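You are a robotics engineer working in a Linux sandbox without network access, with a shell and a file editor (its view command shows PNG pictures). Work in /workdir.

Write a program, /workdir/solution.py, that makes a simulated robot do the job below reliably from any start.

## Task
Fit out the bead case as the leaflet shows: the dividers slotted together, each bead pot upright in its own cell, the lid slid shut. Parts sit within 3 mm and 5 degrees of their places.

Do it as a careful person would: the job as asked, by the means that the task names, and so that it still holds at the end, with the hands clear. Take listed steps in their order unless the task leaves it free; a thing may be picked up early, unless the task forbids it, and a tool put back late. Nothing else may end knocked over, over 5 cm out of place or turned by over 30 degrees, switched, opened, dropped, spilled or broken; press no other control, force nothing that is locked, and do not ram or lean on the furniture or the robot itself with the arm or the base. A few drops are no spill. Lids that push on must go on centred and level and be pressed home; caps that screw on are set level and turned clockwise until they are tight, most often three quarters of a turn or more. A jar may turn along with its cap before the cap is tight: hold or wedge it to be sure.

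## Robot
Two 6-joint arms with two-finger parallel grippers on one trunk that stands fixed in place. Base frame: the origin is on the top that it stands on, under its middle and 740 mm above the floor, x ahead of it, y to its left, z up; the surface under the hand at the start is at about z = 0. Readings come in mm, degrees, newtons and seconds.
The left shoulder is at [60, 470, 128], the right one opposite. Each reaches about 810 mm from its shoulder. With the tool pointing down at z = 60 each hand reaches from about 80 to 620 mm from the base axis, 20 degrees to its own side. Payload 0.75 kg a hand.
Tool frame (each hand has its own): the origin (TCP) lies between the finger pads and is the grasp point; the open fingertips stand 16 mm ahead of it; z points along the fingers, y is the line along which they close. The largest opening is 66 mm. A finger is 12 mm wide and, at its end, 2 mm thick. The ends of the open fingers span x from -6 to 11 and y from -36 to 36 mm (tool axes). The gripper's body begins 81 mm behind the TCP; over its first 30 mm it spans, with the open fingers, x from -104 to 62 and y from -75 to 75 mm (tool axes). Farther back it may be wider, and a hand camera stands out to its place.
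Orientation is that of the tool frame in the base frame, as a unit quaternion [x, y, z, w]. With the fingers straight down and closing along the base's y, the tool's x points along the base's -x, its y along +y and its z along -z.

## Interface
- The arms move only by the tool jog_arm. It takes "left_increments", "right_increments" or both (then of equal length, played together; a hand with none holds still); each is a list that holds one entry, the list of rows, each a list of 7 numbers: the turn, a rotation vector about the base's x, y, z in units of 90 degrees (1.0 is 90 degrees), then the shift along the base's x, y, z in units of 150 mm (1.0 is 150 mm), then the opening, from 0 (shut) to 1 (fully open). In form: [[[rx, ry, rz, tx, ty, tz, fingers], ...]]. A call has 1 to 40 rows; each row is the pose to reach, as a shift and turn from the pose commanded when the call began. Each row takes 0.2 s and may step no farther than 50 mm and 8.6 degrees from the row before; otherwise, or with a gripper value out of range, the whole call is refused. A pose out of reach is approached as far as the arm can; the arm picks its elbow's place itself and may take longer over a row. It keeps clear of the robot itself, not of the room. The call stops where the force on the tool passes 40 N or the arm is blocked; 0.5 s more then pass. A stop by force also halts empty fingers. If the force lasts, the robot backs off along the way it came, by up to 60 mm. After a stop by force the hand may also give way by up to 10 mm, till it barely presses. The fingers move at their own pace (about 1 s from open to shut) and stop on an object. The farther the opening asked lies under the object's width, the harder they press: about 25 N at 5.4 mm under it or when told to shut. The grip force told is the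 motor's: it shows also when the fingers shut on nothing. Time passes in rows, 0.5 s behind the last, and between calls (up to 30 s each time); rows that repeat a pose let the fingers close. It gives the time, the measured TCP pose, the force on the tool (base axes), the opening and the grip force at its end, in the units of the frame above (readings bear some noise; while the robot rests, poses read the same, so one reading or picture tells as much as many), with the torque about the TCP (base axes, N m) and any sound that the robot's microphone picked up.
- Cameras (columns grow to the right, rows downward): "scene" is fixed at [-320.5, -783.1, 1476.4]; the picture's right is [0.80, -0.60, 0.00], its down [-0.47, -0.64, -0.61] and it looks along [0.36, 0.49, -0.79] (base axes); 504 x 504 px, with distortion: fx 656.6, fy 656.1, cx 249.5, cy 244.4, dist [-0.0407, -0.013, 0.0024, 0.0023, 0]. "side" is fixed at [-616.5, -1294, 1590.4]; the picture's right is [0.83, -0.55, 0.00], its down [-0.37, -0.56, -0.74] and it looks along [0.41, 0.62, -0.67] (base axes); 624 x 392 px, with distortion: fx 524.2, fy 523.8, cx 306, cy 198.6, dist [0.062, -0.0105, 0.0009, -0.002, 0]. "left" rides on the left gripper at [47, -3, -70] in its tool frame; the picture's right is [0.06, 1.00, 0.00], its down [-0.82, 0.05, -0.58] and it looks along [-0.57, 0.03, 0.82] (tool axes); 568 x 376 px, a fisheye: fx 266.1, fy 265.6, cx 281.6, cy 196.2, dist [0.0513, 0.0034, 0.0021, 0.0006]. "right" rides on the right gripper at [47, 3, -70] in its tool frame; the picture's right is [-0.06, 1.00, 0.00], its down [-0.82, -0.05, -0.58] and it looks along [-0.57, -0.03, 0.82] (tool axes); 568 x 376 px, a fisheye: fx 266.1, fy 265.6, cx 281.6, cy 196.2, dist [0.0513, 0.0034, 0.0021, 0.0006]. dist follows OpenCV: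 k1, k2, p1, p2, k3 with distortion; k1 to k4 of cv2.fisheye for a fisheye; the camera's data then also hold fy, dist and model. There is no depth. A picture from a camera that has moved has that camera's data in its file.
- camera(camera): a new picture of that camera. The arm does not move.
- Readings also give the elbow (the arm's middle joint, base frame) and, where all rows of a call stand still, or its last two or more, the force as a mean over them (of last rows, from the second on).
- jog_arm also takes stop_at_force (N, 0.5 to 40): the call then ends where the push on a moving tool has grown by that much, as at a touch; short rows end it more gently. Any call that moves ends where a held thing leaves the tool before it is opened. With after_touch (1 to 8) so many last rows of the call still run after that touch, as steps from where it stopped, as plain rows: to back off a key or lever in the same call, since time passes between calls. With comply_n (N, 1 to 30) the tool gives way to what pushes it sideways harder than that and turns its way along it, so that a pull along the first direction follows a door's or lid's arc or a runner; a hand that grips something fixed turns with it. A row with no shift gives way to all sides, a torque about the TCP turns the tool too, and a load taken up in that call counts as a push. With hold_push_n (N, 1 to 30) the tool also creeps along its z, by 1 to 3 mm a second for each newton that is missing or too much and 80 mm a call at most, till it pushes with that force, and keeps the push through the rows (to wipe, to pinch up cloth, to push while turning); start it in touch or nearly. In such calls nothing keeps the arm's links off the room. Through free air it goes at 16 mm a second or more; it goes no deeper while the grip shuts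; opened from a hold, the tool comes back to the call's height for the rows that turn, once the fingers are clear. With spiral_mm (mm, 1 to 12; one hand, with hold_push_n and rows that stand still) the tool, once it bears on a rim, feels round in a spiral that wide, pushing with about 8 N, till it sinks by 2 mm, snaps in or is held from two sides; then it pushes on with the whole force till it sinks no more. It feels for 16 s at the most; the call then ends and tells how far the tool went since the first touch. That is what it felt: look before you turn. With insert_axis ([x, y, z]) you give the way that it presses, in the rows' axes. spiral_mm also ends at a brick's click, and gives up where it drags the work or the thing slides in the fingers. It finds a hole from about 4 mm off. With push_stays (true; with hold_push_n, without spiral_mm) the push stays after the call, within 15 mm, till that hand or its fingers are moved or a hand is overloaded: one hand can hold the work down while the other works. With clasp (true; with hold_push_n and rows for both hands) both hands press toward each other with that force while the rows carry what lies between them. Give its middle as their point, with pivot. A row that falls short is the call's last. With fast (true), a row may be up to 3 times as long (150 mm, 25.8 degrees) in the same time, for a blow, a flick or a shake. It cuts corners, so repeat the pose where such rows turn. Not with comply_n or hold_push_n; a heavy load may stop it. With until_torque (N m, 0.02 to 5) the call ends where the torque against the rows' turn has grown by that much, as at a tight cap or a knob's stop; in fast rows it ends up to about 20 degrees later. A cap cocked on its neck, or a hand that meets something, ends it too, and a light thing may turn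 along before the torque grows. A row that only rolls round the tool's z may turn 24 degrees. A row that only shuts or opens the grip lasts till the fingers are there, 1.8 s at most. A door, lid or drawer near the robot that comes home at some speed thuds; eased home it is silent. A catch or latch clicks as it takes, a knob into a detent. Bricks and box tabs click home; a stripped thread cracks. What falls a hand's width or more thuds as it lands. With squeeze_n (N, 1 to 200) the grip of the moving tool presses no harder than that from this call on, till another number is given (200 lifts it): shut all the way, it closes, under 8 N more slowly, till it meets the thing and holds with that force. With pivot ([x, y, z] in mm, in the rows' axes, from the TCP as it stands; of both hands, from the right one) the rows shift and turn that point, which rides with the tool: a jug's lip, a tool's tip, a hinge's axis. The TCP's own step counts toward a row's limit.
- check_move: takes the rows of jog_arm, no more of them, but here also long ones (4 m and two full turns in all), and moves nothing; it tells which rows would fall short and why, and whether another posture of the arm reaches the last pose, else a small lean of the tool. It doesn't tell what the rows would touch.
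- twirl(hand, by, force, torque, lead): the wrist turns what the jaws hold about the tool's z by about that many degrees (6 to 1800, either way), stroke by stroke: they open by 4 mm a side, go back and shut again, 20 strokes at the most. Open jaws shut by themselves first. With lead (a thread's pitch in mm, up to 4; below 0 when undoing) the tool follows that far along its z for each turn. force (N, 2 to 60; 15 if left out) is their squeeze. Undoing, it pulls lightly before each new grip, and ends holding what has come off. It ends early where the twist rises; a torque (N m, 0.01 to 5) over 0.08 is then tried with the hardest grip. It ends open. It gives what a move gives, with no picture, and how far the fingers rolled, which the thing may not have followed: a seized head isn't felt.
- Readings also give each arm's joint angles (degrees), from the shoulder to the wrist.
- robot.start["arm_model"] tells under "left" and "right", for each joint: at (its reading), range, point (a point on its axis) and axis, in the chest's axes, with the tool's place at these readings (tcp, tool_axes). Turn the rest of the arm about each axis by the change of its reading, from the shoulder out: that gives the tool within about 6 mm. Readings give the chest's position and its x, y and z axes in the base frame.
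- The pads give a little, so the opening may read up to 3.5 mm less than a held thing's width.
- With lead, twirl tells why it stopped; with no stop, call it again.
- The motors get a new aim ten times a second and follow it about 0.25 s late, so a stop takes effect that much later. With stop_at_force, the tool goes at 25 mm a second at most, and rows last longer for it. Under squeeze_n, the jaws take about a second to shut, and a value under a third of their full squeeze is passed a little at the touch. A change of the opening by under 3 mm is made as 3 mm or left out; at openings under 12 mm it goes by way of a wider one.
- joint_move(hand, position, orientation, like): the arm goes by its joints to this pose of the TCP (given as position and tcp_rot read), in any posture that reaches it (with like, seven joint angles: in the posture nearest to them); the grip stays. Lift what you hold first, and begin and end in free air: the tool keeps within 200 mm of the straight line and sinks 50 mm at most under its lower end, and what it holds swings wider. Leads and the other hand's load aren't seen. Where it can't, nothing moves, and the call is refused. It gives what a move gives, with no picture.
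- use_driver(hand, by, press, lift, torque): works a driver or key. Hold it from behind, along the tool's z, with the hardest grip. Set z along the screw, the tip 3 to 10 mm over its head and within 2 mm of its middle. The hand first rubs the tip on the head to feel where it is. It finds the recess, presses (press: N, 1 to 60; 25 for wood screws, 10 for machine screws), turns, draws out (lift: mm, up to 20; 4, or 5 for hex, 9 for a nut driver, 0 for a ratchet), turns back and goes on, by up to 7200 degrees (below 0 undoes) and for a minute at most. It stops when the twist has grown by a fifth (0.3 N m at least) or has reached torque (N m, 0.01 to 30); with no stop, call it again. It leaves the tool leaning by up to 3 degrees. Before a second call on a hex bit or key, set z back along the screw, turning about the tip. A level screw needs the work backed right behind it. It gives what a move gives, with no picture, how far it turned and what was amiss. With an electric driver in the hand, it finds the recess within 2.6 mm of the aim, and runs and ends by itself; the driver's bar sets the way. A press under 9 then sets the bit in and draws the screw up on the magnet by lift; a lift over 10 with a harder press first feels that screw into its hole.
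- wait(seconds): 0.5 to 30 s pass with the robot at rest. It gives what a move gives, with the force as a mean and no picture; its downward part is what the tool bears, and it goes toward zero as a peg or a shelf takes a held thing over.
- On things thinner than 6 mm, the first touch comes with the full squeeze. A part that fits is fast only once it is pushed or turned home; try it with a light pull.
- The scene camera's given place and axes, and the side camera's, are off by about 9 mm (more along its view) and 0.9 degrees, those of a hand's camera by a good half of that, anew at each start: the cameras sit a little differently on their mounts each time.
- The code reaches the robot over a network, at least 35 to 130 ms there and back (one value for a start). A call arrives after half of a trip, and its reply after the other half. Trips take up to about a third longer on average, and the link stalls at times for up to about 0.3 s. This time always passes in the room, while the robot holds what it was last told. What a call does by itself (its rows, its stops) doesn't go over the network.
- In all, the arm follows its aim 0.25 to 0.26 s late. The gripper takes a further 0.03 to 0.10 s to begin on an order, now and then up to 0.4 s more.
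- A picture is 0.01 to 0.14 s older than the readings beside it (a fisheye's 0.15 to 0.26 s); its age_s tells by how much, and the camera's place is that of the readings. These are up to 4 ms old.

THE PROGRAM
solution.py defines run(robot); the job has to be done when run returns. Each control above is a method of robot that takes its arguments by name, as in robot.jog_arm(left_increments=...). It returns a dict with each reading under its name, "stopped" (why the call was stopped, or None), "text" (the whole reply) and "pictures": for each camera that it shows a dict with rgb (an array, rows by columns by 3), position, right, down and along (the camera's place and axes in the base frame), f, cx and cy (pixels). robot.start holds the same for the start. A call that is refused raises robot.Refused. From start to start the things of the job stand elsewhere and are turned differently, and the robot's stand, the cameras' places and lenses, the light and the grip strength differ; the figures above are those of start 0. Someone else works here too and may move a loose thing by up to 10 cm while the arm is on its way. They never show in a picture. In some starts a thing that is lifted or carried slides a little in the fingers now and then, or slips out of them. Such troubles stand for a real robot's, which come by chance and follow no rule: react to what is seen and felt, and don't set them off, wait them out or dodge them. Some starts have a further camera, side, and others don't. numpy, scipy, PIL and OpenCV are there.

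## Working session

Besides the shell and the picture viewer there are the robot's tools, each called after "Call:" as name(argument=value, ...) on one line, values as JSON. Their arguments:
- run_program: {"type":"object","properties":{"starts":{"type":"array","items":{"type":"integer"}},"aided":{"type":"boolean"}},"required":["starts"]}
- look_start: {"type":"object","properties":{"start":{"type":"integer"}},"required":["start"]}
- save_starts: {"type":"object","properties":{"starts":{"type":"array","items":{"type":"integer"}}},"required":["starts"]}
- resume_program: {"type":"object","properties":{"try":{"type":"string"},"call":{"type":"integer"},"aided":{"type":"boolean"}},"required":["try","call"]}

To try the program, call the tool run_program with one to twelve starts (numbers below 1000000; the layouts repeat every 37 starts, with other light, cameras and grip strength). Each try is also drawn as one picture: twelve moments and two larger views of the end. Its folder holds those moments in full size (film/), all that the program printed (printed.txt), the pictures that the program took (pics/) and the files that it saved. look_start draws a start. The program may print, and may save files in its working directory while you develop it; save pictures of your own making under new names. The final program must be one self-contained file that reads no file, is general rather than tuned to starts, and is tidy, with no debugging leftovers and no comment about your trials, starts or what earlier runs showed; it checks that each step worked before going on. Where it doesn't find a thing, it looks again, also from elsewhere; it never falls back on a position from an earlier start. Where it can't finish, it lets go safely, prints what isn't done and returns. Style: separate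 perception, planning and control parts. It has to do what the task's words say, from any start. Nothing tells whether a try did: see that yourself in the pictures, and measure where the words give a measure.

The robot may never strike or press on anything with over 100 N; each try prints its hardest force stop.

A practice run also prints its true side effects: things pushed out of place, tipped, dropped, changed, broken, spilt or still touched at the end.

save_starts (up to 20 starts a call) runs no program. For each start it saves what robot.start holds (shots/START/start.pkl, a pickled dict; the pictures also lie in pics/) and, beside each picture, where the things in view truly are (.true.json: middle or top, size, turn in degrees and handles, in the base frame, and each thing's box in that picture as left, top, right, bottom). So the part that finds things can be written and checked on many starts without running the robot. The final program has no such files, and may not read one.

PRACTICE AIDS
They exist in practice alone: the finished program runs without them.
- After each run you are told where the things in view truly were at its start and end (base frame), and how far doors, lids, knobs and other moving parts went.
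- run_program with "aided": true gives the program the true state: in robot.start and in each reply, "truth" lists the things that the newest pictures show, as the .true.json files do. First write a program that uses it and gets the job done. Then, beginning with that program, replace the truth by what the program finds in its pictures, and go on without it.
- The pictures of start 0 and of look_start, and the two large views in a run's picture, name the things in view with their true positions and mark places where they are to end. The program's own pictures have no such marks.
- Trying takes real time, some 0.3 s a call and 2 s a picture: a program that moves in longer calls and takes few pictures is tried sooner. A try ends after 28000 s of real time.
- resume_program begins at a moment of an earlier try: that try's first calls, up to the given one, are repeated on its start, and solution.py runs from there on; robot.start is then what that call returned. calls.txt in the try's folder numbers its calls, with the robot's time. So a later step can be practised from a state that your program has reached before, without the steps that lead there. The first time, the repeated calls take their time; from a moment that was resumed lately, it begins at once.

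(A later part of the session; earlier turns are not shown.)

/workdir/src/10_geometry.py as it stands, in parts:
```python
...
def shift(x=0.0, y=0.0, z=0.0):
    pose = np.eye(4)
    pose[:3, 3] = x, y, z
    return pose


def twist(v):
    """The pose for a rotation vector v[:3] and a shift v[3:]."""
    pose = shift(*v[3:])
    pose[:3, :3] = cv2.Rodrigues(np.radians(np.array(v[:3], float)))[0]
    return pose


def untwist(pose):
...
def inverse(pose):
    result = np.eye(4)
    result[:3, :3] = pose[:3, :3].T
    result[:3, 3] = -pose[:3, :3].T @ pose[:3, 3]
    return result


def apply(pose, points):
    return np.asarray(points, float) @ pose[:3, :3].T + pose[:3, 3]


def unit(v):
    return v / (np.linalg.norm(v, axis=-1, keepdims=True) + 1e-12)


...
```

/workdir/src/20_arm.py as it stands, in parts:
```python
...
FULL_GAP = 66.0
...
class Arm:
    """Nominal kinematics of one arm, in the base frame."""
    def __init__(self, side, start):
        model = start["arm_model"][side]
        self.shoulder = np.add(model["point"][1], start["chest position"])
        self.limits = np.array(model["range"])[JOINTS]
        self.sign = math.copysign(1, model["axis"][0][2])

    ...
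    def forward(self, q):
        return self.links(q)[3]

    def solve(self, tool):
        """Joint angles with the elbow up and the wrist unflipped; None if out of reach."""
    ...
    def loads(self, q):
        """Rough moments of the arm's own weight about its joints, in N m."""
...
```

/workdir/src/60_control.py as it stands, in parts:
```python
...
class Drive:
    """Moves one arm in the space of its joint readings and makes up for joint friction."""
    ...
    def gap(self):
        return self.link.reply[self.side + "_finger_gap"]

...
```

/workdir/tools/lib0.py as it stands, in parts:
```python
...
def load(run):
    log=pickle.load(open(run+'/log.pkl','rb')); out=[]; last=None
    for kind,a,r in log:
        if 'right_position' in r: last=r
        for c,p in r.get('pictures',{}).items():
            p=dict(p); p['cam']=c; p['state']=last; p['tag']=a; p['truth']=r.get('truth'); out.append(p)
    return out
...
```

View /workdir/view/a.png

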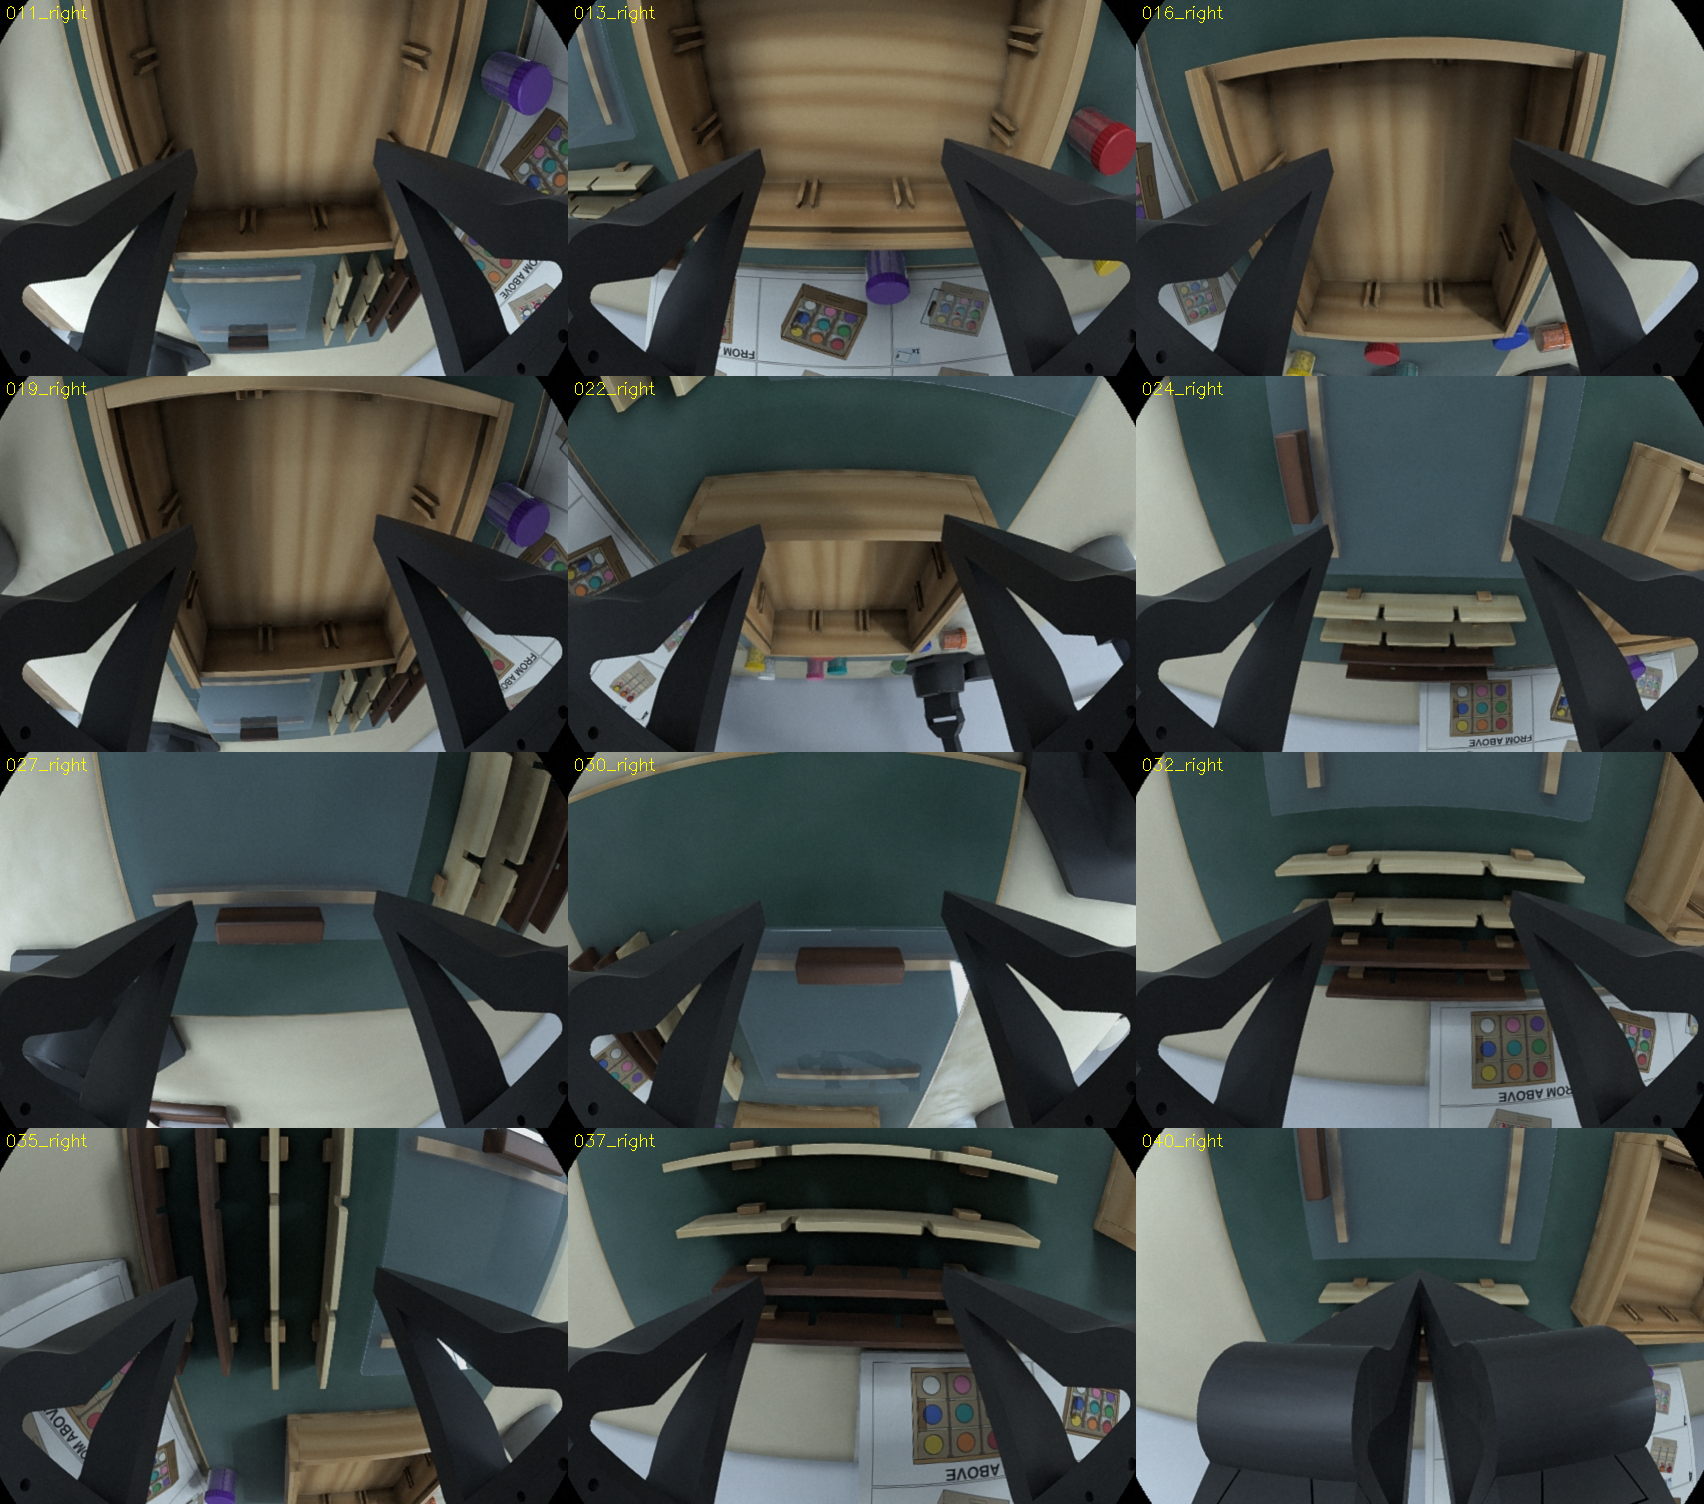

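```bash
cd /workdir && cat > src/30_parts.py <<'E'
# ======================================================================================
# Models: the parts, each in its own frame with z up
# ======================================================================================


def loop(corners):
    return list(zip(corners, corners[1:] + corners[:1]))


def frame(x0, x1, y0, y1, z):
    return loop([(x0, y0, z), (x1, y0, z), (x1, y1, z), (x0, y1, z)])


def outline(x0, x1, y0, y1, z0, z1):
    posts = [((x, y, z0), (x, y, z1)) for x in (x0, x1) for y in (y0, y1)]
    return frame(x0, x1, y0, y1, z0) + frame(x0, x1, y0, y1, z1) + posts


def lattice(xs, ys, zs):
    return np.array(list(itertools.product(xs, ys, zs)), float)


def hidden(points, eye, boxes, skin=0.3):
    """Which points lie behind one of the boxes (x0, x1, y0, y1, z0, z1), seen from eye."""
    if not len(boxes):
        return np.zeros(len(points), bool)
    rays = points - eye
    rays = np.where(np.abs(rays) < 1e-6, 1e-6, rays)[:, None]
    a, b = (boxes[:, 0::2] + skin - eye) / rays, (boxes[:, 1::2] - skin - eye) / rays
    enter, leave = np.minimum(a, b).max(2), np.maximum(a, b).min(2)
    return ((enter < leave) & (leave > 0) & (enter < 0.999)).any(1)


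class Shape:
    """Straight edges to look for, boxes for the solid, and points inside and around it."""

    def __init__(self, edges, boxes, inside=(), around=(), step=3.0):
        self.boxes = np.array(boxes, float).reshape(-1, 6)
        self.inside, self.around = np.reshape(inside, (-1, 3)), np.reshape(around, (-1, 3))
        points, tangents, groups = [], [], []
        for group, (a, b) in enumerate(np.array(edges, float)):
            count = max(1, round(np.linalg.norm(b - a) / step))
            points += [a + (b - a) * (k + 0.5) / count for k in range(count)]
            tangents += [unit(b - a)] * count
            groups += [group] * count
        self.points, self.tangents, self.groups = map(np.array, (points, tangents, groups))

    def contour(self, eye):
        seen = ~hidden(self.points, eye, self.boxes)
        return self.points[seen], self.tangents[seen], self.groups[seen]

    def hides(self, points, eye):
        return hidden(points, eye, self.boxes, -0.8)


class PotShape:
    """A round pot with a slightly wider cap; the origin is its middle, z points to the cap."""
    HALF, CAP, BODY, NECK = 20.0, 18.0, 17.0, 11.0

    def __init__(self):
        r, d, h = self.CAP, self.CAP / math.sqrt(2), self.HALF
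        self.boxes = np.array([(-r, r, -7, 7, -h, h), (-7, 7, -r, r, -h, h), (-d, d, -d, d, -h, h)])
        self.inside = lattice((-8, 0, 8), (-8, 0, 8), (-8, 0, 8))
        self.around = np.zeros((0, 3))

    def contour(self, eye):
        angles = np.radians(np.arange(0, 360, 7.5))
        out = np.c_[np.cos(angles), np.sin(angles), 0 * angles]
        along, up = np.cross((0, 0, 1), out), np.array([0.0, 0.0, 1.0])
        points, tangents, groups = [], [], []
        rims = ((self.CAP, self.HALF, eye[2] > self.HALF), (self.CAP, self.NECK, False),
                (self.BODY, -self.HALF, eye[2] < -self.HALF))
        for k, (radius, z, face_shows) in enumerate(rims):
            seen = (out @ eye > radius) | face_shows
            points += list(out[seen] * radius + up * z)
            tangents += list(along[seen])
            groups += list(4 * k + np.flatnonzero(seen) // 12)
        distance, bearing = math.hypot(*eye[:2]), math.atan2(eye[1], eye[0])
        walls = ((self.CAP, self.NECK, self.HALF), (self.BODY, -self.HALF, self.NECK))
        for k, ((radius, low, high), side) in enumerate(itertools.product(walls, (-1, 1))):
            if distance > 1.5 * radius:
                a = bearing + side * math.acos(radius / distance)
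                heights = np.arange(low + 1.5, high, 2.5)
                points += [(radius * math.cos(a), radius * math.sin(a), z) for z in heights]
                tangents += [up] * len(heights)
                groups += [12 + k] * len(heights)
        points, tangents, groups = map(np.array, (points, tangents, groups))
        seen = ~self.pierces(points, eye, self.CAP - 0.2, self.NECK + 0.2, self.HALF - 0.2)
        return points[seen], tangents[seen], groups[seen]

    def hides(self, points, eye):
        return self.pierces(points, eye, self.CAP + 0.8, -self.HALF - 0.8, self.HALF + 0.8)

    @staticmethod
    def pierces(points, eye, radius, low, high):
        rays = points - eye
        rise = np.where(np.abs(rays[:, 2]) < 1e-6, 1e-6, rays[:, 2])
        a, b = (low - eye[2]) / rise, (high - eye[2]) / rise
        enter, leave = np.maximum(np.minimum(a, b), 0), np.minimum(np.maximum(a, b), 0.999)
        nearest = np.clip(-rays[:, :2] @ eye[:2] / ((rays[:, :2] ** 2).sum(1) + 1e-9), enter, leave)
        return (enter < leave) & (np.linalg.norm(eye[:2] + nearest[:, None] * rays[:, :2], axis=1) < radius)


def case_shape(x_out=84.0, y_out=96.0, x_in=76.0, y_in=88.0, top=58.0, sill=48.0, lip=52.8, floor=6.0):
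    """The origin is the middle of the underside; the lid enters over the sill at -y."""
    edges = [((x_out, -y_out, top), (x_out, y_out, top)), ((x_out, y_out, top), (-x_out, y_out, top)),
             ((-x_out, y_out, top), (-x_out, -y_out, top)), ((x_in, y_in, top), (-x_in, y_in, top))]
    edges += [((-x_in, y, sill), (x_in, y, sill)) for y in (-y_out, -y_in)]
    edges += frame(-x_out, x_out, -y_out, y_out, 0) + frame(-x_in, x_in, -y_in, y_in, floor)
    boxes = [(-x_out, x_out, -y_out, y_out, 0, floor), (-x_out, x_out, y_in, y_out, 0, top),
             (-x_out, x_out, -y_out, -y_in, 0, sill)]
    for s in (-1, 1):
        edges += [((s * x_in, 10 - y_out, z), (s * x_in, y_in, z)) for z in (top, lip, sill)]
        edges += [((s * x_out, y, 0), (s * x_out, y, top)) for y in (-y_out, y_out)]
        wall, cheek = sorted((s * x_in, s * x_out)), sorted((s * (x_in + 4), s * x_out))
        boxes += [(*wall, -y_out, y_out, 0, sill), (*cheek, -y_out, y_out, 0, top),
                  (*wall, 3 - y_out, y_out, lip, top)]
    span = np.linspace(-1, 1, 7)
    inside = [*lattice((-80, 80), span * 90, (55,)), *lattice(span * 78, (-92,), (45,)),
              *lattice(span * 78, (92,), (55,)), *lattice((-50, 0, 50), (-60, 0, 60), (6,))]
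    return Shape(edges, boxes, inside, step=4.0)


def divider_shape(length, notches=(), thick=2.0, high=14.0, notch=4.5):
    """A strip along y about its middle; notches are where its upper edge is cut."""
    half = length / 2
    stops = [-half, *[y + s * notch for y in notches for s in (-1, 1)], half]
    edges = [((-thick, y, high), (thick, y, high)) for y in (-half, half)]
    for x in (-thick, thick):
        edges += [((x, a, high), (x, b, high)) for a, b in zip(stops[::2], stops[1::2])]
        edges += [((x, y, 2 - high), (x, y, high)) for y in (-half, half)]
        edges += [((x, 2 - half, -high), (x, half - 2, -high))]
    inside = lattice((0,), np.linspace(3 - half, half - 3, 14), (4, 12))
    around = lattice((0,), (-half - 8, -half - 4, half + 4, half + 8), (12,))
    return Shape(edges, [(-thick, thick, -half, half, -high, high)], inside, around, step=2.5)


def lid_shape(wide=79.5, long=92.0, thick=3.0, reach=25.0, back=-86.0, front=-74.0, top=22.0):
    """The origin is the middle of the underside; the handle is at the -y end."""
    handle = (-reach, reach, back, front, thick, top)
    inside = lattice(np.linspace(-22, 22, 7), (back + 3, front - 3), (top - 2,))
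    around = [*lattice((-34, -30, 30, 34), (-80,), (top,))]
    return Shape(outline(*handle) + frame(-wide, wide, -long, long, thick), [handle], inside, around, 2.5)


def board_shape(wide=160.0, long=400.0, rim=5.0):
    """The origin is the middle of the top."""
    edges = frame(rim - wide, wide - rim, rim - long, long - rim, 0)
    xs, ys = np.linspace(-140, 140, 6), np.linspace(-380, 380, 14)
    inside = [*lattice((-148, 148), ys, (0,)), *lattice(xs, (-388, 388), (0,))]
    around = [*lattice((-170, 170), ys, (0,)), *lattice(xs, (-410, 410), (0,))]
    return Shape(edges, [], inside, around, step=8.0)


def fingers_shape(gap):
    """The sharp edges of both fingers, in the tool's frame."""
    edges = []
    for s in (-1, 1):
        near, far = (7.6, s * gap / 2, 15.7), (-2.4, s * gap / 2, 15.7)
        edges += [(near, far), (far, (-27.8, s * (gap / 2 + 7.07), -54.0)),
                  ((7.6, s * (gap / 2 + 1.4), 15.7), (13.4, s * (gap / 2 + 15.1), -14.1))]
    return Shape(edges, [], step=1.5)
E
cat > src/40_vision.py <<'E'
# ======================================================================================
# Perception: pictures and edges
# ======================================================================================

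FINGER_OUTLINE = np.array([(-27.8, 7.1, -54), (-2.4, 0, 15.7), (7.6, 0, 15.7), (7.6, 1.4, 15.7),
                           (13.4, 15.1, -14.1), (17, 24, -26), (19, 45, -36), (0, 70, -50), (-40, 60, -80)])


class Picture:
    """One picture of a hand camera with its fisheye lens."""

    def __init__(self, data):
        self.rgb = cv2.GaussianBlur(data["rgb"].astype(np.float32), (0, 0), 0.6)
        self.focal, self.centre = np.array([data["f"], data["fy"]]), np.array([data["cx"], data["cy"]])
        self.lens = np.array(data["dist"], float)
        self.mask_fingers(None, 0)

    def project(self, points):
        radius = np.hypot(points[..., 0], points[..., 1]) + 1e-9
        angle = np.arctan2(radius, points[..., 2])
        k, a = self.lens, angle * angle
        bent = angle * (1 + a * (k[0] + a * (k[1] + a * (k[2] + a * k[3]))))
        return points[..., :2] * (bent / radius)[..., None] * self.focal + self.centre

    def mask_fingers(self, tool, gap):
        """Notes for each pixel how far it is from the fingers and from the picture's rim."""
        rows, columns = self.rgb.shape[:2]
        free = np.zeros((rows, columns), np.uint8)
        cv2.circle(free, tuple(int(c) for c in self.centre), int(1.16 * self.focal[0]), 1, -1)
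        free[[0, -1]], free[:, [0, -1]] = 0, 0
        for side in (-1, 1) if tool is not None else ():
            corners = (FINGER_OUTLINE + (0, gap / 2, 0)) * (1, side, 1)
            line = np.linspace(corners, np.roll(corners, -1, 0), 8, axis=1).reshape(-1, 3)
            cv2.fillPoly(free, [self.project(apply(tool, line)).round().astype(np.int32)], 0)
        self.room = cv2.distanceTransform(free, cv2.DIST_L2, 3)

    @staticmethod
    def sample(image, pixels):
        flat = pixels.reshape(-1, 2).astype(np.float32)
        count = len(flat)
        flat = np.pad(flat, ((0, -count % 1024 + 1024 * (count == 0)), (0, 0))).reshape(-1, 1024, 2)
        values = cv2.remap(image, flat, None, cv2.INTER_LINEAR, borderMode=cv2.BORDER_CONSTANT)
        return values.reshape(-1, *image.shape[2:])[:count].reshape(pixels.shape[:-1] + image.shape[2:])

    def ridges(self, pixels, normals, reach, most=5):
        """The strongest colour steps along each normal: their offsets and strengths (0 to 1)."""
        steps = np.arange(-math.ceil(reach) - 1, math.ceil(reach) + 1.1, 0.5)
        line = pixels[:, None] + steps[:, None] * normals[:, None]
        beside = normals[:, None, ::-1] * (1.3, -1.3)
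        colours = sum(self.sample(self.rgb, line + k * beside) for k in (-1, 0, 1)) / 3
        change = colours[:, 2:] - colours[:, :-2]
        slope = np.linalg.norm(change - 0.4 * change.mean(2, keepdims=True), axis=2)
        before, here, after = slope[:, :-2], slope[:, 1:-1], slope[:, 2:]
        contrast = np.maximum(here - 1.0, 0) / (colours[:, 2:-2].mean(2) + 25)
        strength = contrast ** 2 / (contrast ** 2 + 0.045 ** 2) * (here >= before) * (here > after)
        strength *= self.sample(self.room, line[:, 2:-2]) > 2.0
        offsets = steps[2:-2] + np.clip((before - after) / (4 * (before - 2 * here + after) - 1e-6), -0.3, 0.3)
        best = np.argsort(-strength * (1 - 0.3 * (offsets / reach) ** 2), axis=1)[:, :most]
        return np.take_along_axis(offsets, best, 1), np.take_along_axis(strength, best, 1)


class Trace:
    """Where a shape's edges show in a picture, and how they move as its pose changes."""

    def __init__(self, picture, shape, pose, blocked):
        points, tangents, groups = shape.contour(inverse(pose)[:3, 3])
        in_view = apply(pose, points)
        pixels = picture.project(in_view)
        keep = np.flatnonzero((in_view[:, 2] > 10) & (picture.sample(picture.room, pixels) > 3.0))
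        keep = keep[~blocked(in_view[keep])]
        points, tangents, groups, in_view, pixels = (a[keep] for a in (points, tangents, groups, in_view, pixels))
        motion = np.stack([picture.project(in_view + 0.01 * axis) - pixels for axis in pose[:3, :3].T], 2) / 0.01
        course = np.einsum("nij,nj->ni", motion, tangents)
        normals = unit(course)[:, ::-1] * (1, -1)
        pull = np.einsum("ni,nij->nj", normals, motion)
        scale = np.linalg.norm(pull, axis=1)
        delta = pixels[None] - pixels[:, None]
        crowded = ((np.abs(np.einsum("nmi,ni->nm", delta, normals)) < 2.2) & (np.abs(delta).max(2) < 5)
                   & (np.abs(normals @ normals.T) > 0.97) & (np.linalg.norm(np.cross(
                       points[None] - points[:, None], tangents[:, None]), axis=2) > 1.5)).any(1)
        keep = (np.linalg.norm(course, axis=1) > 0.25 * scale) & ~crowded
        self.pixels, self.normals, self.groups, self.scale = pixels[keep], normals[keep], groups[keep], scale[keep]
        self.slopes = np.c_[np.radians(np.cross(points, pull)), pull][keep]
        self.share = np.minimum(np.linalg.norm(course, axis=1)[keep], 1.0)


class Fit:
    """A pose found in a picture, with the weight of its evidence and how well the edges agree."""

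    def __init__(self, pose, weight, pull, quality, count):
        self.pose, self.weight, self.pull, self.quality, self.count = pose, weight, pull, quality, count


def kinship(misses, strengths, width):
    return strengths * np.exp(-0.5 * np.square(misses / width))


def settle(trace, offsets, strengths, mean, spread, starts, widths):
    """Pulls each start toward the ridges near it; gives the steps and their scores."""
    stiffness, steps = np.linalg.inv(spread), starts
    for width in widths:
        misses = offsets - (steps @ trace.slopes.T)[..., None]
        near = kinship(misses, strengths, width)
        total = near.sum(2) + 0.15
        weights = 0.3 * trace.share / width ** 2 / total
        normal = np.einsum("mn,ni,nj->mij", weights * near.sum(2), trace.slopes, trace.slopes, optimize=True)
        force = (weights * (near * misses).sum(2)) @ trace.slopes + (mean - steps) @ stiffness
        steps = steps + np.linalg.solve(normal + stiffness, force[..., None])[..., 0]
    near = kinship(offsets - (steps @ trace.slopes.T)[..., None], strengths, widths[-1]).max(2)
    strain = np.einsum("mi,ij,mj->m", steps - mean, stiffness, steps - mean)
    return steps, 0.4 * np.log(near + 0.15) @ trace.share - 0.5 * strain


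def track(picture, shape, expected, spread, blocked=lambda points: np.zeros(len(points), bool)):
    """Fits a shape whose pose in the camera is expected within the covariance spread."""
    pose, search = expected, spread
    random = np.random.default_rng(0)
    for attempt in range(4):
        trace = Trace(picture, shape, pose, blocked)
        if len(trace.pixels) < 8:
            return None
        doubt = np.percentile(np.sqrt(np.einsum("ni,ij,nj->n", trace.slopes, search, trace.slopes)), 85)
        offsets, strengths = picture.ridges(trace.pixels, trace.normals, np.clip(3 * doubt, 3, 45))
        starts = np.zeros((1, 6))
        if doubt > 0.8:
            pool = random.standard_normal((1500, 6)) * random.uniform(0.3, 1.4, (1500, 1)) @ np.linalg.cholesky(search).T
            few = slice(None, None, 1 + len(offsets) // 120)
            misses = offsets[few] - (pool @ trace.slopes[few].T)[..., None]
            scores = kinship(misses, strengths[few], max(1.0, doubt / 3)).max(2).sum(1)
            starts = np.r_[starts, pool[np.argsort(-scores)[:30]]]
        widths = np.geomspace(max(1.0, doubt / 3), 0.6, 8)
        steps, scores = settle(trace, offsets, strengths, untwist(inverse(pose) @ expected), spread, starts, widths)
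        step = steps[np.argmax(scores)]
        if attempt == 3 or (attempt and np.abs(trace.slopes @ step).max() < 0.7):
            break
        pose, search = pose @ twist(step), search * min(0.08, (0.3 * np.abs(trace.slopes @ step).max() / (3 * doubt)) ** 2 + 1e-4)
    misses = offsets - (trace.slopes @ step)[:, None]
    near = kinship(misses, strengths, 0.6)
    miss, trust = np.take_along_axis(misses, near.argmax(1)[:, None], 1)[:, 0], near.max(1)
    together = np.bincount(trace.groups, trust)[trace.groups]
    weights = trust / (0.35 ** 2 + together / 2 * (0.25 ** 2 + (0.15 * trace.scale) ** 2))
    weight = trace.slopes.T @ (trace.slopes * weights[:, None])
    quality = float(np.average(trust, weights=trace.share))
    return Fit(pose @ twist(step), weight, trace.slopes.T @ (weights * miss), quality, len(trust))
E
cat > src/45_belief.py <<'E'
# ======================================================================================
# Perception: what is known of the arms and the things
# ======================================================================================

CAMERA_MOUNT = {"left": (-28.0, -26.4, 83.6, 47, -3, -70.2), "right": (-26.9, -28.55, 90.2, 47, 3, -70.6)}
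ARM_DOUBT = {"offset": (2.5,) * 6, "flex": (0.01, 0.15, 0.8, 1.0, 1.0, 0.01), "base": (0.2,) * 3 + (1.5,) * 3,
             "mount": (0.8,) * 3 + (4.5,) * 3, "slack": (0.06,) * 6}


class Belief:
    """One joint Gaussian over named blocks of six unknowns."""

    def __init__(self):
        self.mean, self.cov, self.blocks = np.zeros(0), np.zeros((0, 0)), {}

    def reset(self, name, doubt):
        if name not in self.blocks:
            self.blocks[name] = np.arange(6) + len(self.mean)
            self.mean, self.cov = np.pad(self.mean, (0, 6)), np.pad(self.cov, (0, 6))
        self.fade(name, 0.0, doubt)

    def fade(self, name, keep, doubt):
        """Keeps a share of what is known of a block and adds new doubt."""
        i = self.blocks[name]
        self.mean[i] *= keep
        self.cov[i] *= keep
        self.cov[:, i] *= keep
        self.cov[i, i] += np.square(doubt)

    def value(self, mean=None):
        mean = self.mean if mean is None else mean
        return lambda name: mean[self.blocks[name]]

    def linearise(self, pose_of, names, at):
        """The pose at a state, the state's entries that it depends on, and its slopes."""
        pose = pose_of(self.value(at))
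        back, columns, slopes = inverse(pose), np.concatenate([self.blocks[n] for n in names]), []
        for column in columns:
            nudged = at.copy()
            nudged[column] += 1e-3
            slopes.append(untwist(back @ pose_of(self.value(nudged))) / 1e-3)
        return pose, columns, np.array(slopes).T

    def predict(self, pose_of, names):
        pose, columns, slopes = self.linearise(pose_of, names, self.mean)
        return pose, slopes @ self.cov[np.ix_(columns, columns)] @ slopes.T + 1e-4 * np.eye(6)

    def absorb(self, pose_of, names, fit, around=None):
        """Takes in a fit; it is linearised at around, or else at its own outcome."""
        at = self.mean if around is None else around
        for _ in range(4):
            pose, columns, slopes = self.linearise(pose_of, names, at)
            cross = self.cov[:, columns] @ slopes.T
            miss = untwist(inverse(fit.pose) @ pose) + slopes @ (self.mean - at)[columns]
            gain = cross @ np.linalg.inv(np.eye(6) + fit.weight @ slopes @ cross[columns])
            mean = self.mean + gain @ (fit.pull - fit.weight @ miss)
            if around is not None or np.abs(mean - at).max() < 0.5:
                break
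            at = mean
        cov = self.cov - gain @ fit.weight @ cross.T
        self.mean, self.cov = mean, (cov + cov.T) / 2


class Wrist:
    """Where one arm's tool and camera truly are, given its joint readings."""

    def __init__(self, belief, side, arm):
        self.belief, self.side, self.arm, self.q, self.gap = belief, side, arm, None, FULL_GAP
        self.mount_guess = twist(CAMERA_MOUNT[side])
        self.names = [(side, part) for part in ("offset", "flex", "base", "slack")]
        self.forget()

    def forget(self):
        for part, doubt in ARM_DOUBT.items():
            self.belief.reset((self.side, part), doubt)

    def note(self, q, gap):
        """Takes new readings; the joints' play is partly new after a move."""
        if self.q is not None:
            keep = math.exp(-np.abs(q - self.q).max() / 20)
            doubt = np.multiply(ARM_DOUBT["slack"], math.sqrt(1 - keep ** 2))
            self.belief.fade((self.side, "slack"), keep, doubt)
        self.q, self.gap = q, gap

    def error(self, value, q):
        side = self.side
        return value((side, "offset")) + value((side, "flex")) * self.arm.loads(q) + value((side, "slack"))

    def base(self, value):
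        return shift(*self.arm.shoulder) @ twist(value((self.side, "base"))) @ shift(*-self.arm.shoulder)

    def pose(self, value=None, q=None):
        value, q = value or self.belief.value(), self.q if q is None else q
        return self.base(value) @ self.arm.forward(q + self.error(value, q))

    def mount(self, value=None):
        return self.mount_guess @ twist((value or self.belief.value())((self.side, "mount")))

    def camera(self, value=None, q=None):
        return self.pose(value, q) @ self.mount(value)

    def readings(self, pose):
        """The joint readings at which the tool truly has this pose; None if out of reach."""
        value = self.belief.value()
        true = q = self.arm.solve(inverse(self.base(value)) @ pose)
        for _ in range(0 if true is None else 2):
            q = true - self.error(value, q)
        return q


class Thing:
    """A part whose pose is known relative to its carrier: the room, a wrist or another thing."""

    def __init__(self, belief, name, shape, colour):
        self.belief, self.name, self.shape, self.colour = belief, name, shape, colour
        self.carrier, self.local = None, None

    @property
    def names(self):
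        return [self.name] + (self.carrier.names if self.carrier else [])

    def put(self, pose, doubt, carrier=None):
        self.carrier = carrier
        self.local = inverse(carrier.pose()) @ pose if carrier else pose
        self.belief.reset(self.name, doubt)

    def loosen(self, doubt):
        self.belief.fade(self.name, 1.0, doubt)

    def pose(self, value=None):
        value = value or self.belief.value()
        pose = self.local @ twist(value(self.name))
        return self.carrier.pose(value) @ pose if self.carrier else pose
E
cat > tools/build.py <<'E'
import sys,glob
# build.py out [extra files]   (without extras: all of src)
out=sys.argv[1]; fs=sorted(glob.glob('/workdir/src/*.py'))+sys.argv[2:]
open(out,'w').write('\n\n'.join(open(f).read().rstrip('\n')+'\n' for f in fs))
E
cat > tools/dev.py <<'E'
import glob,pickle,sys,time
for _f in sorted(glob.glob('/workdir/src/*.py')): exec(compile(open(_f).read(),_f,'exec'))
np.set_printoptions(precision=2,suppress=True,linewidth=180)
class _L: pass
def qof(arm,st,side):
    d=Drive.__new__(Drive); d.link=_L(); d.link.reply=st; d.side=side; d.arm=arm; return d.q
def load(run):
    log=pickle.load(open(run+'/log.pkl','rb')); out=[]; last=None; start=log[0][2]
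    if 'arm_model' not in start: start=pickle.load(open('/workdir/shots/0/start.pkl','rb'))
    arms={h:Arm(h,start) for h in('left','right')}
    for k,(kind,a,r) in enumerate(log):
        if 'right_position' in r: last=r
        for c,p in r.get('pictures',{}).items():
            if c in arms: out.append(dict(data=p,side=c,call=k,tag=a.get('tag','') if isinstance(a,dict) else str(a),truth=r.get('truth'),q={h:qof(arms[h],last,h) for h in arms},gap={h:last[h+'_finger_gap'] for h in arms}))
    return start,arms,out
def canvas(rgb,sc=2):
    im=rgb[:,:,::-1].astype(np.float32)/255
    im=(np.clip(im/np.percentile(im,90),0,1)**0.75*255).astype(np.uint8)
    return cv2.resize(im,None,fx=sc,fy=sc,interpolation=cv2.INTER_CUBIC)
def dots(im,px,col=(0,255,255),sc=2):
    for u in ((px+.5)*sc-.5).round().astype(int):
        if 0<=u[0]<im.shape[1] and 0<=u[1]<im.shape[0]: im[u[1]:u[1]+1+(sc>3),u[0]:u[0]+1+(sc>3)]=col
def label(im,t,y=18): cv2.putText(im,t,(5,y),0,0.55,(0,255,255),1)
def sheet(ims,cols,out):
    h=max(i.shape[0] for i in ims);w=max(i.shape[1] for i in ims)
    M=np.zeros(((len(ims)+cols-1)//cols*h,cols*w,3),np.uint8)
    for k,i in enumerate(ims): M[(k//cols)*h:(k//cols)*h+i.shape[0],(k%cols)*w:(k%cols)*w+i.shape[1]]=i
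    cv2.imwrite(out,M)
NOBLOCK=lambda p:np.zeros(len(p),bool)
E
cat > tools/t_cal.py <<'E'
exec(open('/workdir/tools/dev.py').read())
def calibrate(run,verbose=False):
    start,arms,ps=load(run); B=Belief(); W={h:Wrist(B,h,arms[h]) for h in arms}
    tr=[t for t in ps[0]['truth'] or start['truth'] if 'case' in t['name']][0] if (ps[0]['truth'] or start.get('truth')) else {'centre':[305,-10]}
    case=Thing(B,'case',case_shape(),'wood'); CD=(.05,.05,3,10,10,.05); case.put(shift(*tr['centre'][:2],12),CD); done=set(); rec=[]
    for p in ps:
        for h in W: W[h].note(p['q'][h],p['gap'][h])
        h=p['side']; w=W[h]; pic=Picture(p['data']); p['pic']=pic
        if h not in done:
            f=lambda v,w=w:inverse(w.mount(v)); names=[(h,'mount')]; e,S=B.predict(f,names); fit=track(pic,fingers_shape(w.gap),e,S); B.absorb(f,names,fit); done.add(h); rec.append((p,f,names,fit))
            if verbose: print(h,'fingers q %.2f'%fit.quality,B.value()((h,'mount')))
        pic.mask_fingers(inverse(w.mount()),w.gap)
        if p['call']==0: continue
        f=lambda v,w=w,q=w.q:inverse(w.camera(v,q))@case.pose(v); names=w.names+[(h,'mount'),'case']; e,S=B.predict(f,names)
        t=time.time(); fit=track(pic,case.shape,e,S)
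        if fit is None: continue
        d=untwist(inverse(e)@fit.pose); ok=fit.quality>.3 and fit.count>40
        if verbose: print(p['call'],h,p['tag'],'q %.2f n %d t %.2f'%(fit.quality,fit.count,time.time()-t),d,np.sqrt(np.diag(S)),'' if ok else 'REJ')
        p['fit']=fit
        if ok: B.absorb(f,names,fit); rec.append((p,f,names,fit))
    return B,W,case,ps,rec
if __name__=='__main__':
    B,W,case,ps,rec=calibrate(sys.argv[1],True)
    for h in W:
        for k in ARM_DOUBT: print(h,k,B.value()((h,k)))
    print(untwist(case.pose()))
    ims=[]
    for p in [p for p in ps if 'fit' in p][:int(sys.argv[2]) if len(sys.argv)>2 else 4]:
        im=canvas(p['data']['rgb'],1.5); dots(im,Trace(p['pic'],case.shape,p['fit'].pose,NOBLOCK).pixels,sc=1.5); m=cv2.resize(p['pic'].room,None,fx=1.5,fy=1.5); im[(m>0)&(m<1)]=(0,0,255); ims.append(im)
    sheet(ims,2,'/workdir/view/a.png')
E
python3 tools/t_cal.py runs/012_start2
```

```text
right fingers q 0.87 [ 0.27 -0.26 -0.28  4.41  6.68  0.36]
left fingers q 0.77 [-0.11  0.71 -0.27  1.78  3.09 -5.14]
8 right over q 0.77 n 337 t 0.51 [-0.44  0.74 -0.91 -2.04 -3.22 -0.91] [ 4.83  3.21  4.76 31.36 31.75 32.39] 
10 right cal q 0.74 n 412 t 0.53 [ 0.37  0.02 -0.08  0.29  2.49  1.81] [0.7  0.84 0.37 4.67 5.48 6.35] 
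13 right cal q 0.71 n 392 t 0.22 [-0.09  0.   -0.04 -0.14 -0.95 -0.03] [0.29 0.33 0.15 1.59 1.09 1.01] 
15 right cal q 0.69 n 448 t 0.37 [-0.06  0.17 -0.06 -0.05 -1.04 -0.29] [0.23 0.29 0.15 1.36 0.89 0.86] 
17 right cal q 0.70 n 348 t 0.41 [-0.16  0.08  0.05 -1.37 -0.21 -0.36] [0.29 0.22 0.15 1.16 1.24 1.11] 
19 right cal q 0.66 n 411 t 0.47 [-0.04 -0.   -0.01  0.15  0.12 -0.21] [0.17 0.16 0.1  0.77 0.73 0.86] 
21 right cal q 0.71 n 455 t 0.62 [ 0.09 -0.05  0.01  0.48  0.52  0.86] [0.16 0.2  0.12 0.92 0.81 1.33] 
23 right cal q 0.75 n 569 t 0.58 [ 0.05 -0.03  0.08 -0.93  0.2   0.13] [0.19 0.15 0.11 0.88 0.83 0.82] 
26 right rack q 0.75 n 132 t 0.17 [ 0.   -0.04 -0.01  0.87  0.02 -0.13] [0.13 0.17 0.1  1.63 0.87 0.98] 
28 right rack q 0.61 n 244 t 0.14 [-0.06 -0.04  0.04 -0.16  0.3  -0.25] [0.12 0.15 0.1  1.05 0.77 0.89] 
30 right rack q 0.69 n 337 t 0.66 [-0.01  0.01 -0.02  0.07  0.09  0.06] [0.12 0.13 0.09 0.83 0.68 1.2 ] 
32 right rack q 0.76 n 115 t 0.14 [-0.01  0.08  0.07 -1.13  0.09 -0.63] [0.14 0.14 0.1  0.96 0.67 1.21] 
36 left over q 0.64 n 264 t 0.98 [-1.15  1.34 -1.21 -3.87 -7.37  2.09] [ 4.74  3.55  3.73 34.09 32.51 37.31] 
39 left cal q 0.60 n 304 t 0.56 [-0.5   0.29 -0.04 -8.68  0.66 -1.3 ] [0.68 0.82 0.47 3.79 3.78 2.97] 
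41 left cal q 0.65 n 423 t 0.35 [ 0.33  0.12 -0.01 -1.5  -0.34  1.05] [0.35 0.32 0.17 1.23 1.12 1.08] 
43 left cal q 0.68 n 419 t 0.27 [-0.64  0.51 -0.37 -3.   -0.67 -0.16] [0.34 0.29 0.15 1.49 1.19 2.47] 
46 left cal q 0.59 n 412 t 0.24 [ 0.31  0.45 -0.11 -1.05  1.5  -1.56] [0.22 0.2  0.11 0.89 0.83 0.99] 
48 left cal q 0.63 n 443 t 0.32 [-0.37 -0.23  0.21  0.75 -0.82  1.73] [0.17 0.2  0.13 0.95 0.76 0.95] 
50 left cal q 0.70 n 386 t 0.33 [-0.32  0.16 -0.12 -1.47 -1.26  1.55] [0.19 0.18 0.13 1.06 0.91 0.87] 
52 left cal q 0.60 n 350 t 0.29 [ 0.32  0.24 -0.18 -2.26  1.33 -1.44] [0.14 0.14 0.11 0.81 0.74 0.84] 
54 left survey q 0.40 n 37 t 0.03 [-0.28 -0.11 -0.05  0.89 -2.62  2.95] [0.17 0.2  0.1  1.87 1.27 1.45] REJ
56 left survey q 0.31 n 106 t 0.10 [-0.13 -0.09  0.02  0.78 -0.29  1.08] [0.12 0.16 0.11 1.22 0.91 0.99] 
58 left survey q 0.59 n 546 t 0.28 [ 0.06  0.28 -0.18 -1.45 -0.48 -0.96] [0.14 0.11 0.1  0.75 0.78 0.77] 
60 left survey q 0.52 n 275 t 0.13 [ 0.08 -0.03  0.14  2.37  0.4  -0.79] [0.13 0.13 0.09 0.99 0.79 1.26] 
62 left survey q 0.28 n 104 t 0.03 [ 0.16  0.11  0.04 -0.15  1.04 -2.16] [0.13 0.2  0.09 1.25 0.82 1.29] REJ
78 left close red bead pot q 0.67 n 79 t 0.06 [-0.03 -0.    0.1   0.81  0.09 -0.02] [0.11 0.13 0.11 0.88 0.67 0.91] 
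left offset [ 0.02 -1.8   0.65 -2.03  0.53  0.52]
left flex [ 0.    0.1   0.11  0.73 -1.78  0.  ]
left base [ 0.03  0.09 -0.    0.05 -3.91 -2.59]
left mount [ 0.05  0.54 -0.27  2.08  3.26 -5.3 ]
left slack [ 0.06 -0.    0.01 -0.    0.02 -0.03]
right offset [ 0.19 -0.11 -0.63 -0.69 -0.56 -0.78]
right flex [ 0.    0.01  0.19 -0.31 -0.41  0.  ]
right base [ 0.13  0.04  0.   -0.09  3.81 -0.82]
right mount [ 0.39 -0.13 -0.27  4.21  6.8   0.21]
right slack [-0. -0. -0. -0. -0.  0.]
[  0.01   0.01  -0.2  306.59  -5.9   12.  ]
```

```bash
cd /workdir && cat > tools/t_fing.py <<'E'
exec(open('/workdir/tools/dev.py').read())
ims=[]
for s in range(37):
    st=pickle.load(open(f'/workdir/shots/{s}/start.pkl','rb')); out=[]
    for h in('left','right'):
        B=Belief(); w=Wrist(B,h,Arm(h,st)); pic=Picture(st['pictures'][h]); gap=st[h+'_finger_gap']
        f=lambda v,w=w:inverse(w.mount(v)); names=[(h,'mount')]; e,S=B.predict(f,names); fit=track(pic,fingers_shape(gap),e,S); B.absorb(f,names,fit)
        out.append('%s q%.2f %s'%(h[0],fit.quality,B.value()((h,'mount'))))
        if s==int(sys.argv[1]):
            print(np.sqrt(np.diag(B.cov))[B.blocks[(h,'mount')]])
            im=canvas(st['pictures'][h]['rgb'],3); dots(im,Trace(pic,fingers_shape(gap),fit.pose,NOBLOCK).pixels,sc=3); pic.mask_fingers(inverse(w.mount()),gap); m=cv2.resize(pic.room,None,fx=3,fy=3); im[(m>0)&(m<.4)]=(0,0,255); ims.append(im[330:])
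    print(s,*out)
sheet(ims,1,'/workdir/view/a.png')
E
python3 tools/t_fing.py 2
```

```text
0 l q0.82 [-0.08  0.48 -0.39  0.49  3.52 -2.66] r q0.84 [-0.17  0.2   0.31  0.51  6.52 -4.25]
1 l q0.89 [ 0.24  0.32 -0.47 -1.1  -0.23 -5.52] r q0.85 [-0.46 -0.28 -0.13  2.65  1.92  2.71]
[0.33 0.33 0.11 0.6  0.52 0.26]
[0.3  0.29 0.1  0.51 0.46 0.24]
2 l q0.77 [-0.1   0.71 -0.27  1.78  3.11 -5.15] r q0.87 [ 0.28 -0.26 -0.28  4.41  6.68  0.36]
3 l q0.89 [-0.31  0.3  -0.29 -1.66  3.59 -2.51] r q0.85 [ 0.09  0.15 -0.14  1.9   6.09 -2.14]
4 l q0.83 [-0.42 -0.3  -0.22  2.54 -0.86  6.43] r q0.84 [ 0.81 -0.29  0.55 -0.9   0.58 -4.78]
5 l q0.84 [ 0.29  0.63  0.11 -2.79 -0.62  9.89] r q0.89 [ 0.34 -0.25  0.19  1.09 -0.94  8.52]
6 l q0.85 [ 0.08  0.11 -0.42 -4.62  2.76 -2.61] r q0.88 [ 0.12 -0.33 -0.01 -1.07  0.39 14.8 ]
7 l q0.84 [ 0.24  0.12 -0.36 -3.85 -2.04  1.53] r q0.59 [ 0.18 -0.69 -0.06 -5.32  0.82 -2.71]
8 l q0.88 [ 0.12  0.53 -0.18  4.87  2.85 -4.59] r q0.84 [ 0.11  0.32 -0.02 -1.7   2.01  2.33]
9 l q0.91 [-0.23  0.09  0.3   0.12 -0.94  8.97] r q0.96 [ 0.11  0.26 -0.46  3.52 -0.8  -6.67]
10 l q0.88 [ 0.09  0.37 -0.02  3.41  0.13  8.5 ] r q0.83 [ 0.07 -0.26 -0.39  1.32  5.66 -2.69]
11 l q0.84 [-0.18  0.23 -0.12 -0.27  1.34 -9.07] r q0.86 [ 0.03 -0.23  0.3   0.33  4.33 -6.71]
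12 l q0.87 [ 0.07  0.27 -0.08  1.8   6.37 -4.66] r q0.88 [-0.01 -0.2  -0.55  1.59 -0.68  9.16]
13 l q0.84 [-0.15  0.51  0.35 -3.27 -0.45  8.5 ] r q0.87 [-0.23 -0.19  0.21  3.37 -2.7   0.05]
14 l q0.90 [ 0.36  0.41 -0.21 -1.66  0.01  8.11] r q0.81 [ 0.45  0.48 -0.17  6.06  6.59  1.33]
15 l q0.83 [-0.1   0.18 -0.    1.18 -0.01 -8.09] r q0.86 [ 0.06 -0.24  0.19 -4.37  3.08 -1.3 ]
16 l q0.88 [-0.   -0.26  0.31 -0.61  2.91  3.13] r q0.85 [ 0.15 -0.11  0.27 -6.5  -5.2   4.54]
17 l q0.87 [-0.14  0.14  0.09  5.71  2.55  2.59] r q0.92 [ 0.03 -0.88 -0.2  -3.17 -0.67 -4.7 ]
18 l q0.88 [-0.2   0.14 -0.07 -6.72  1.39  0.79] r q0.94 [ 0.25 -0.36  0.26  1.72  0.77  8.56]
19 l q0.81 [-0.51  0.46 -0.04  0.76 -6.19  1.77] r q0.80 [ 0.12 -0.24  0.26  6.25 -4.38 -2.45]
20 l q0.86 [-0.32 -0.07 -0.01 -2.25  0.91  9.28] r q0.82 [-0.04 -0.4  -0.21 -0.56 -0.71 -3.29]
21 l q0.78 [ 0.32  0.05 -0.17 -2.35 -2.45 -9.91] r q0.82 [-0.14 -0.16  0.15 -1.92 -3.39 -2.84]
22 l q0.81 [-0.45 -0.11  0.18  0.45 -0.26 11.44] r q0.86 [-0.56  0.1   0.09  5.96  4.22 -5.01]
23 l q0.92 [-0.04 -0.01  0.66 -0.39  6.96  2.51] r q0.79 [-0.07  0.21 -0.02  5.54 -2.06  0.11]
24 l q0.88 [-0.14  0.53 -0.18 -1.94  0.62  4.66] r q0.82 [0.13 0.29 0.46 8.03 5.99 6.8 ]
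25 l q0.76 [-0.33  0.62 -0.03 -7.94  4.38  1.37] r q0.82 [ 0.06 -0.39 -0.23 -1.19  1.27 -2.94]
26 l q0.83 [ 0.24  0.61 -0.28 -2.76  2.08  2.33] r q0.89 [ 0.33 -0.15 -1.05  7.55 -1.05 -5.29]
27 l q0.91 [-0.16  0.76  0.13 -2.    3.47 -2.73] r q0.85 [-0.03 -0.24  0.47  1.21  1.19  2.33]
28 l q0.77 [ 0.16  0.19 -0.   -0.14 -3.09 -0.52] r q0.84 [ 0.08  0.16 -0.44  4.96 -2.48  2.81]
29 l q0.95 [-0.33  0.03  0.11 -0.1   1.16  4.76] r q0.78 [ 0.02 -0.1   0.5   3.12 -3.65  3.13]
30 l q0.81 [ 0.05  0.33  0.39  2.26  0.27 13.01] r q0.83 [-0.18 -0.33 -0.09 -5.25 -2.15  5.45]
31 l q0.90 [ -0.06   0.44   0.19   0.7    1.55 -12.48] r q0.86 [ 0.14  0.09 -0.17  4.71  3.24 -0.65]
32 l q0.85 [-0.13  0.69 -0.34 -0.19 -1.29  1.06] r q0.87 [ 0.28  0.09  0.27  5.34 -0.56  5.45]
33 l q0.86 [ 0.3   0.49 -0.71  0.78  0.45  2.26] r q0.85 [ 0.22 -0.45  0.18  6.68 -1.65 -2.67]
34 l q0.91 [ 0.19  0.3   0.02 -1.36 -1.34  0.39] r q0.80 [-0.14 -0.2   0.1  -1.42  2.9   1.91]
35 l q0.91 [-0.05  0.4  -0.18  1.29 -5.5  -6.71] r q0.86 [-0.14  0.11  0.05 -3.74  2.5   7.49]
36 l q0.87 [-0.42  0.54  0.05  1.18 -0.64 -2.56] r q0.80 [-0.01  0.08 -0.3   0.84  5.2   0.05]
```

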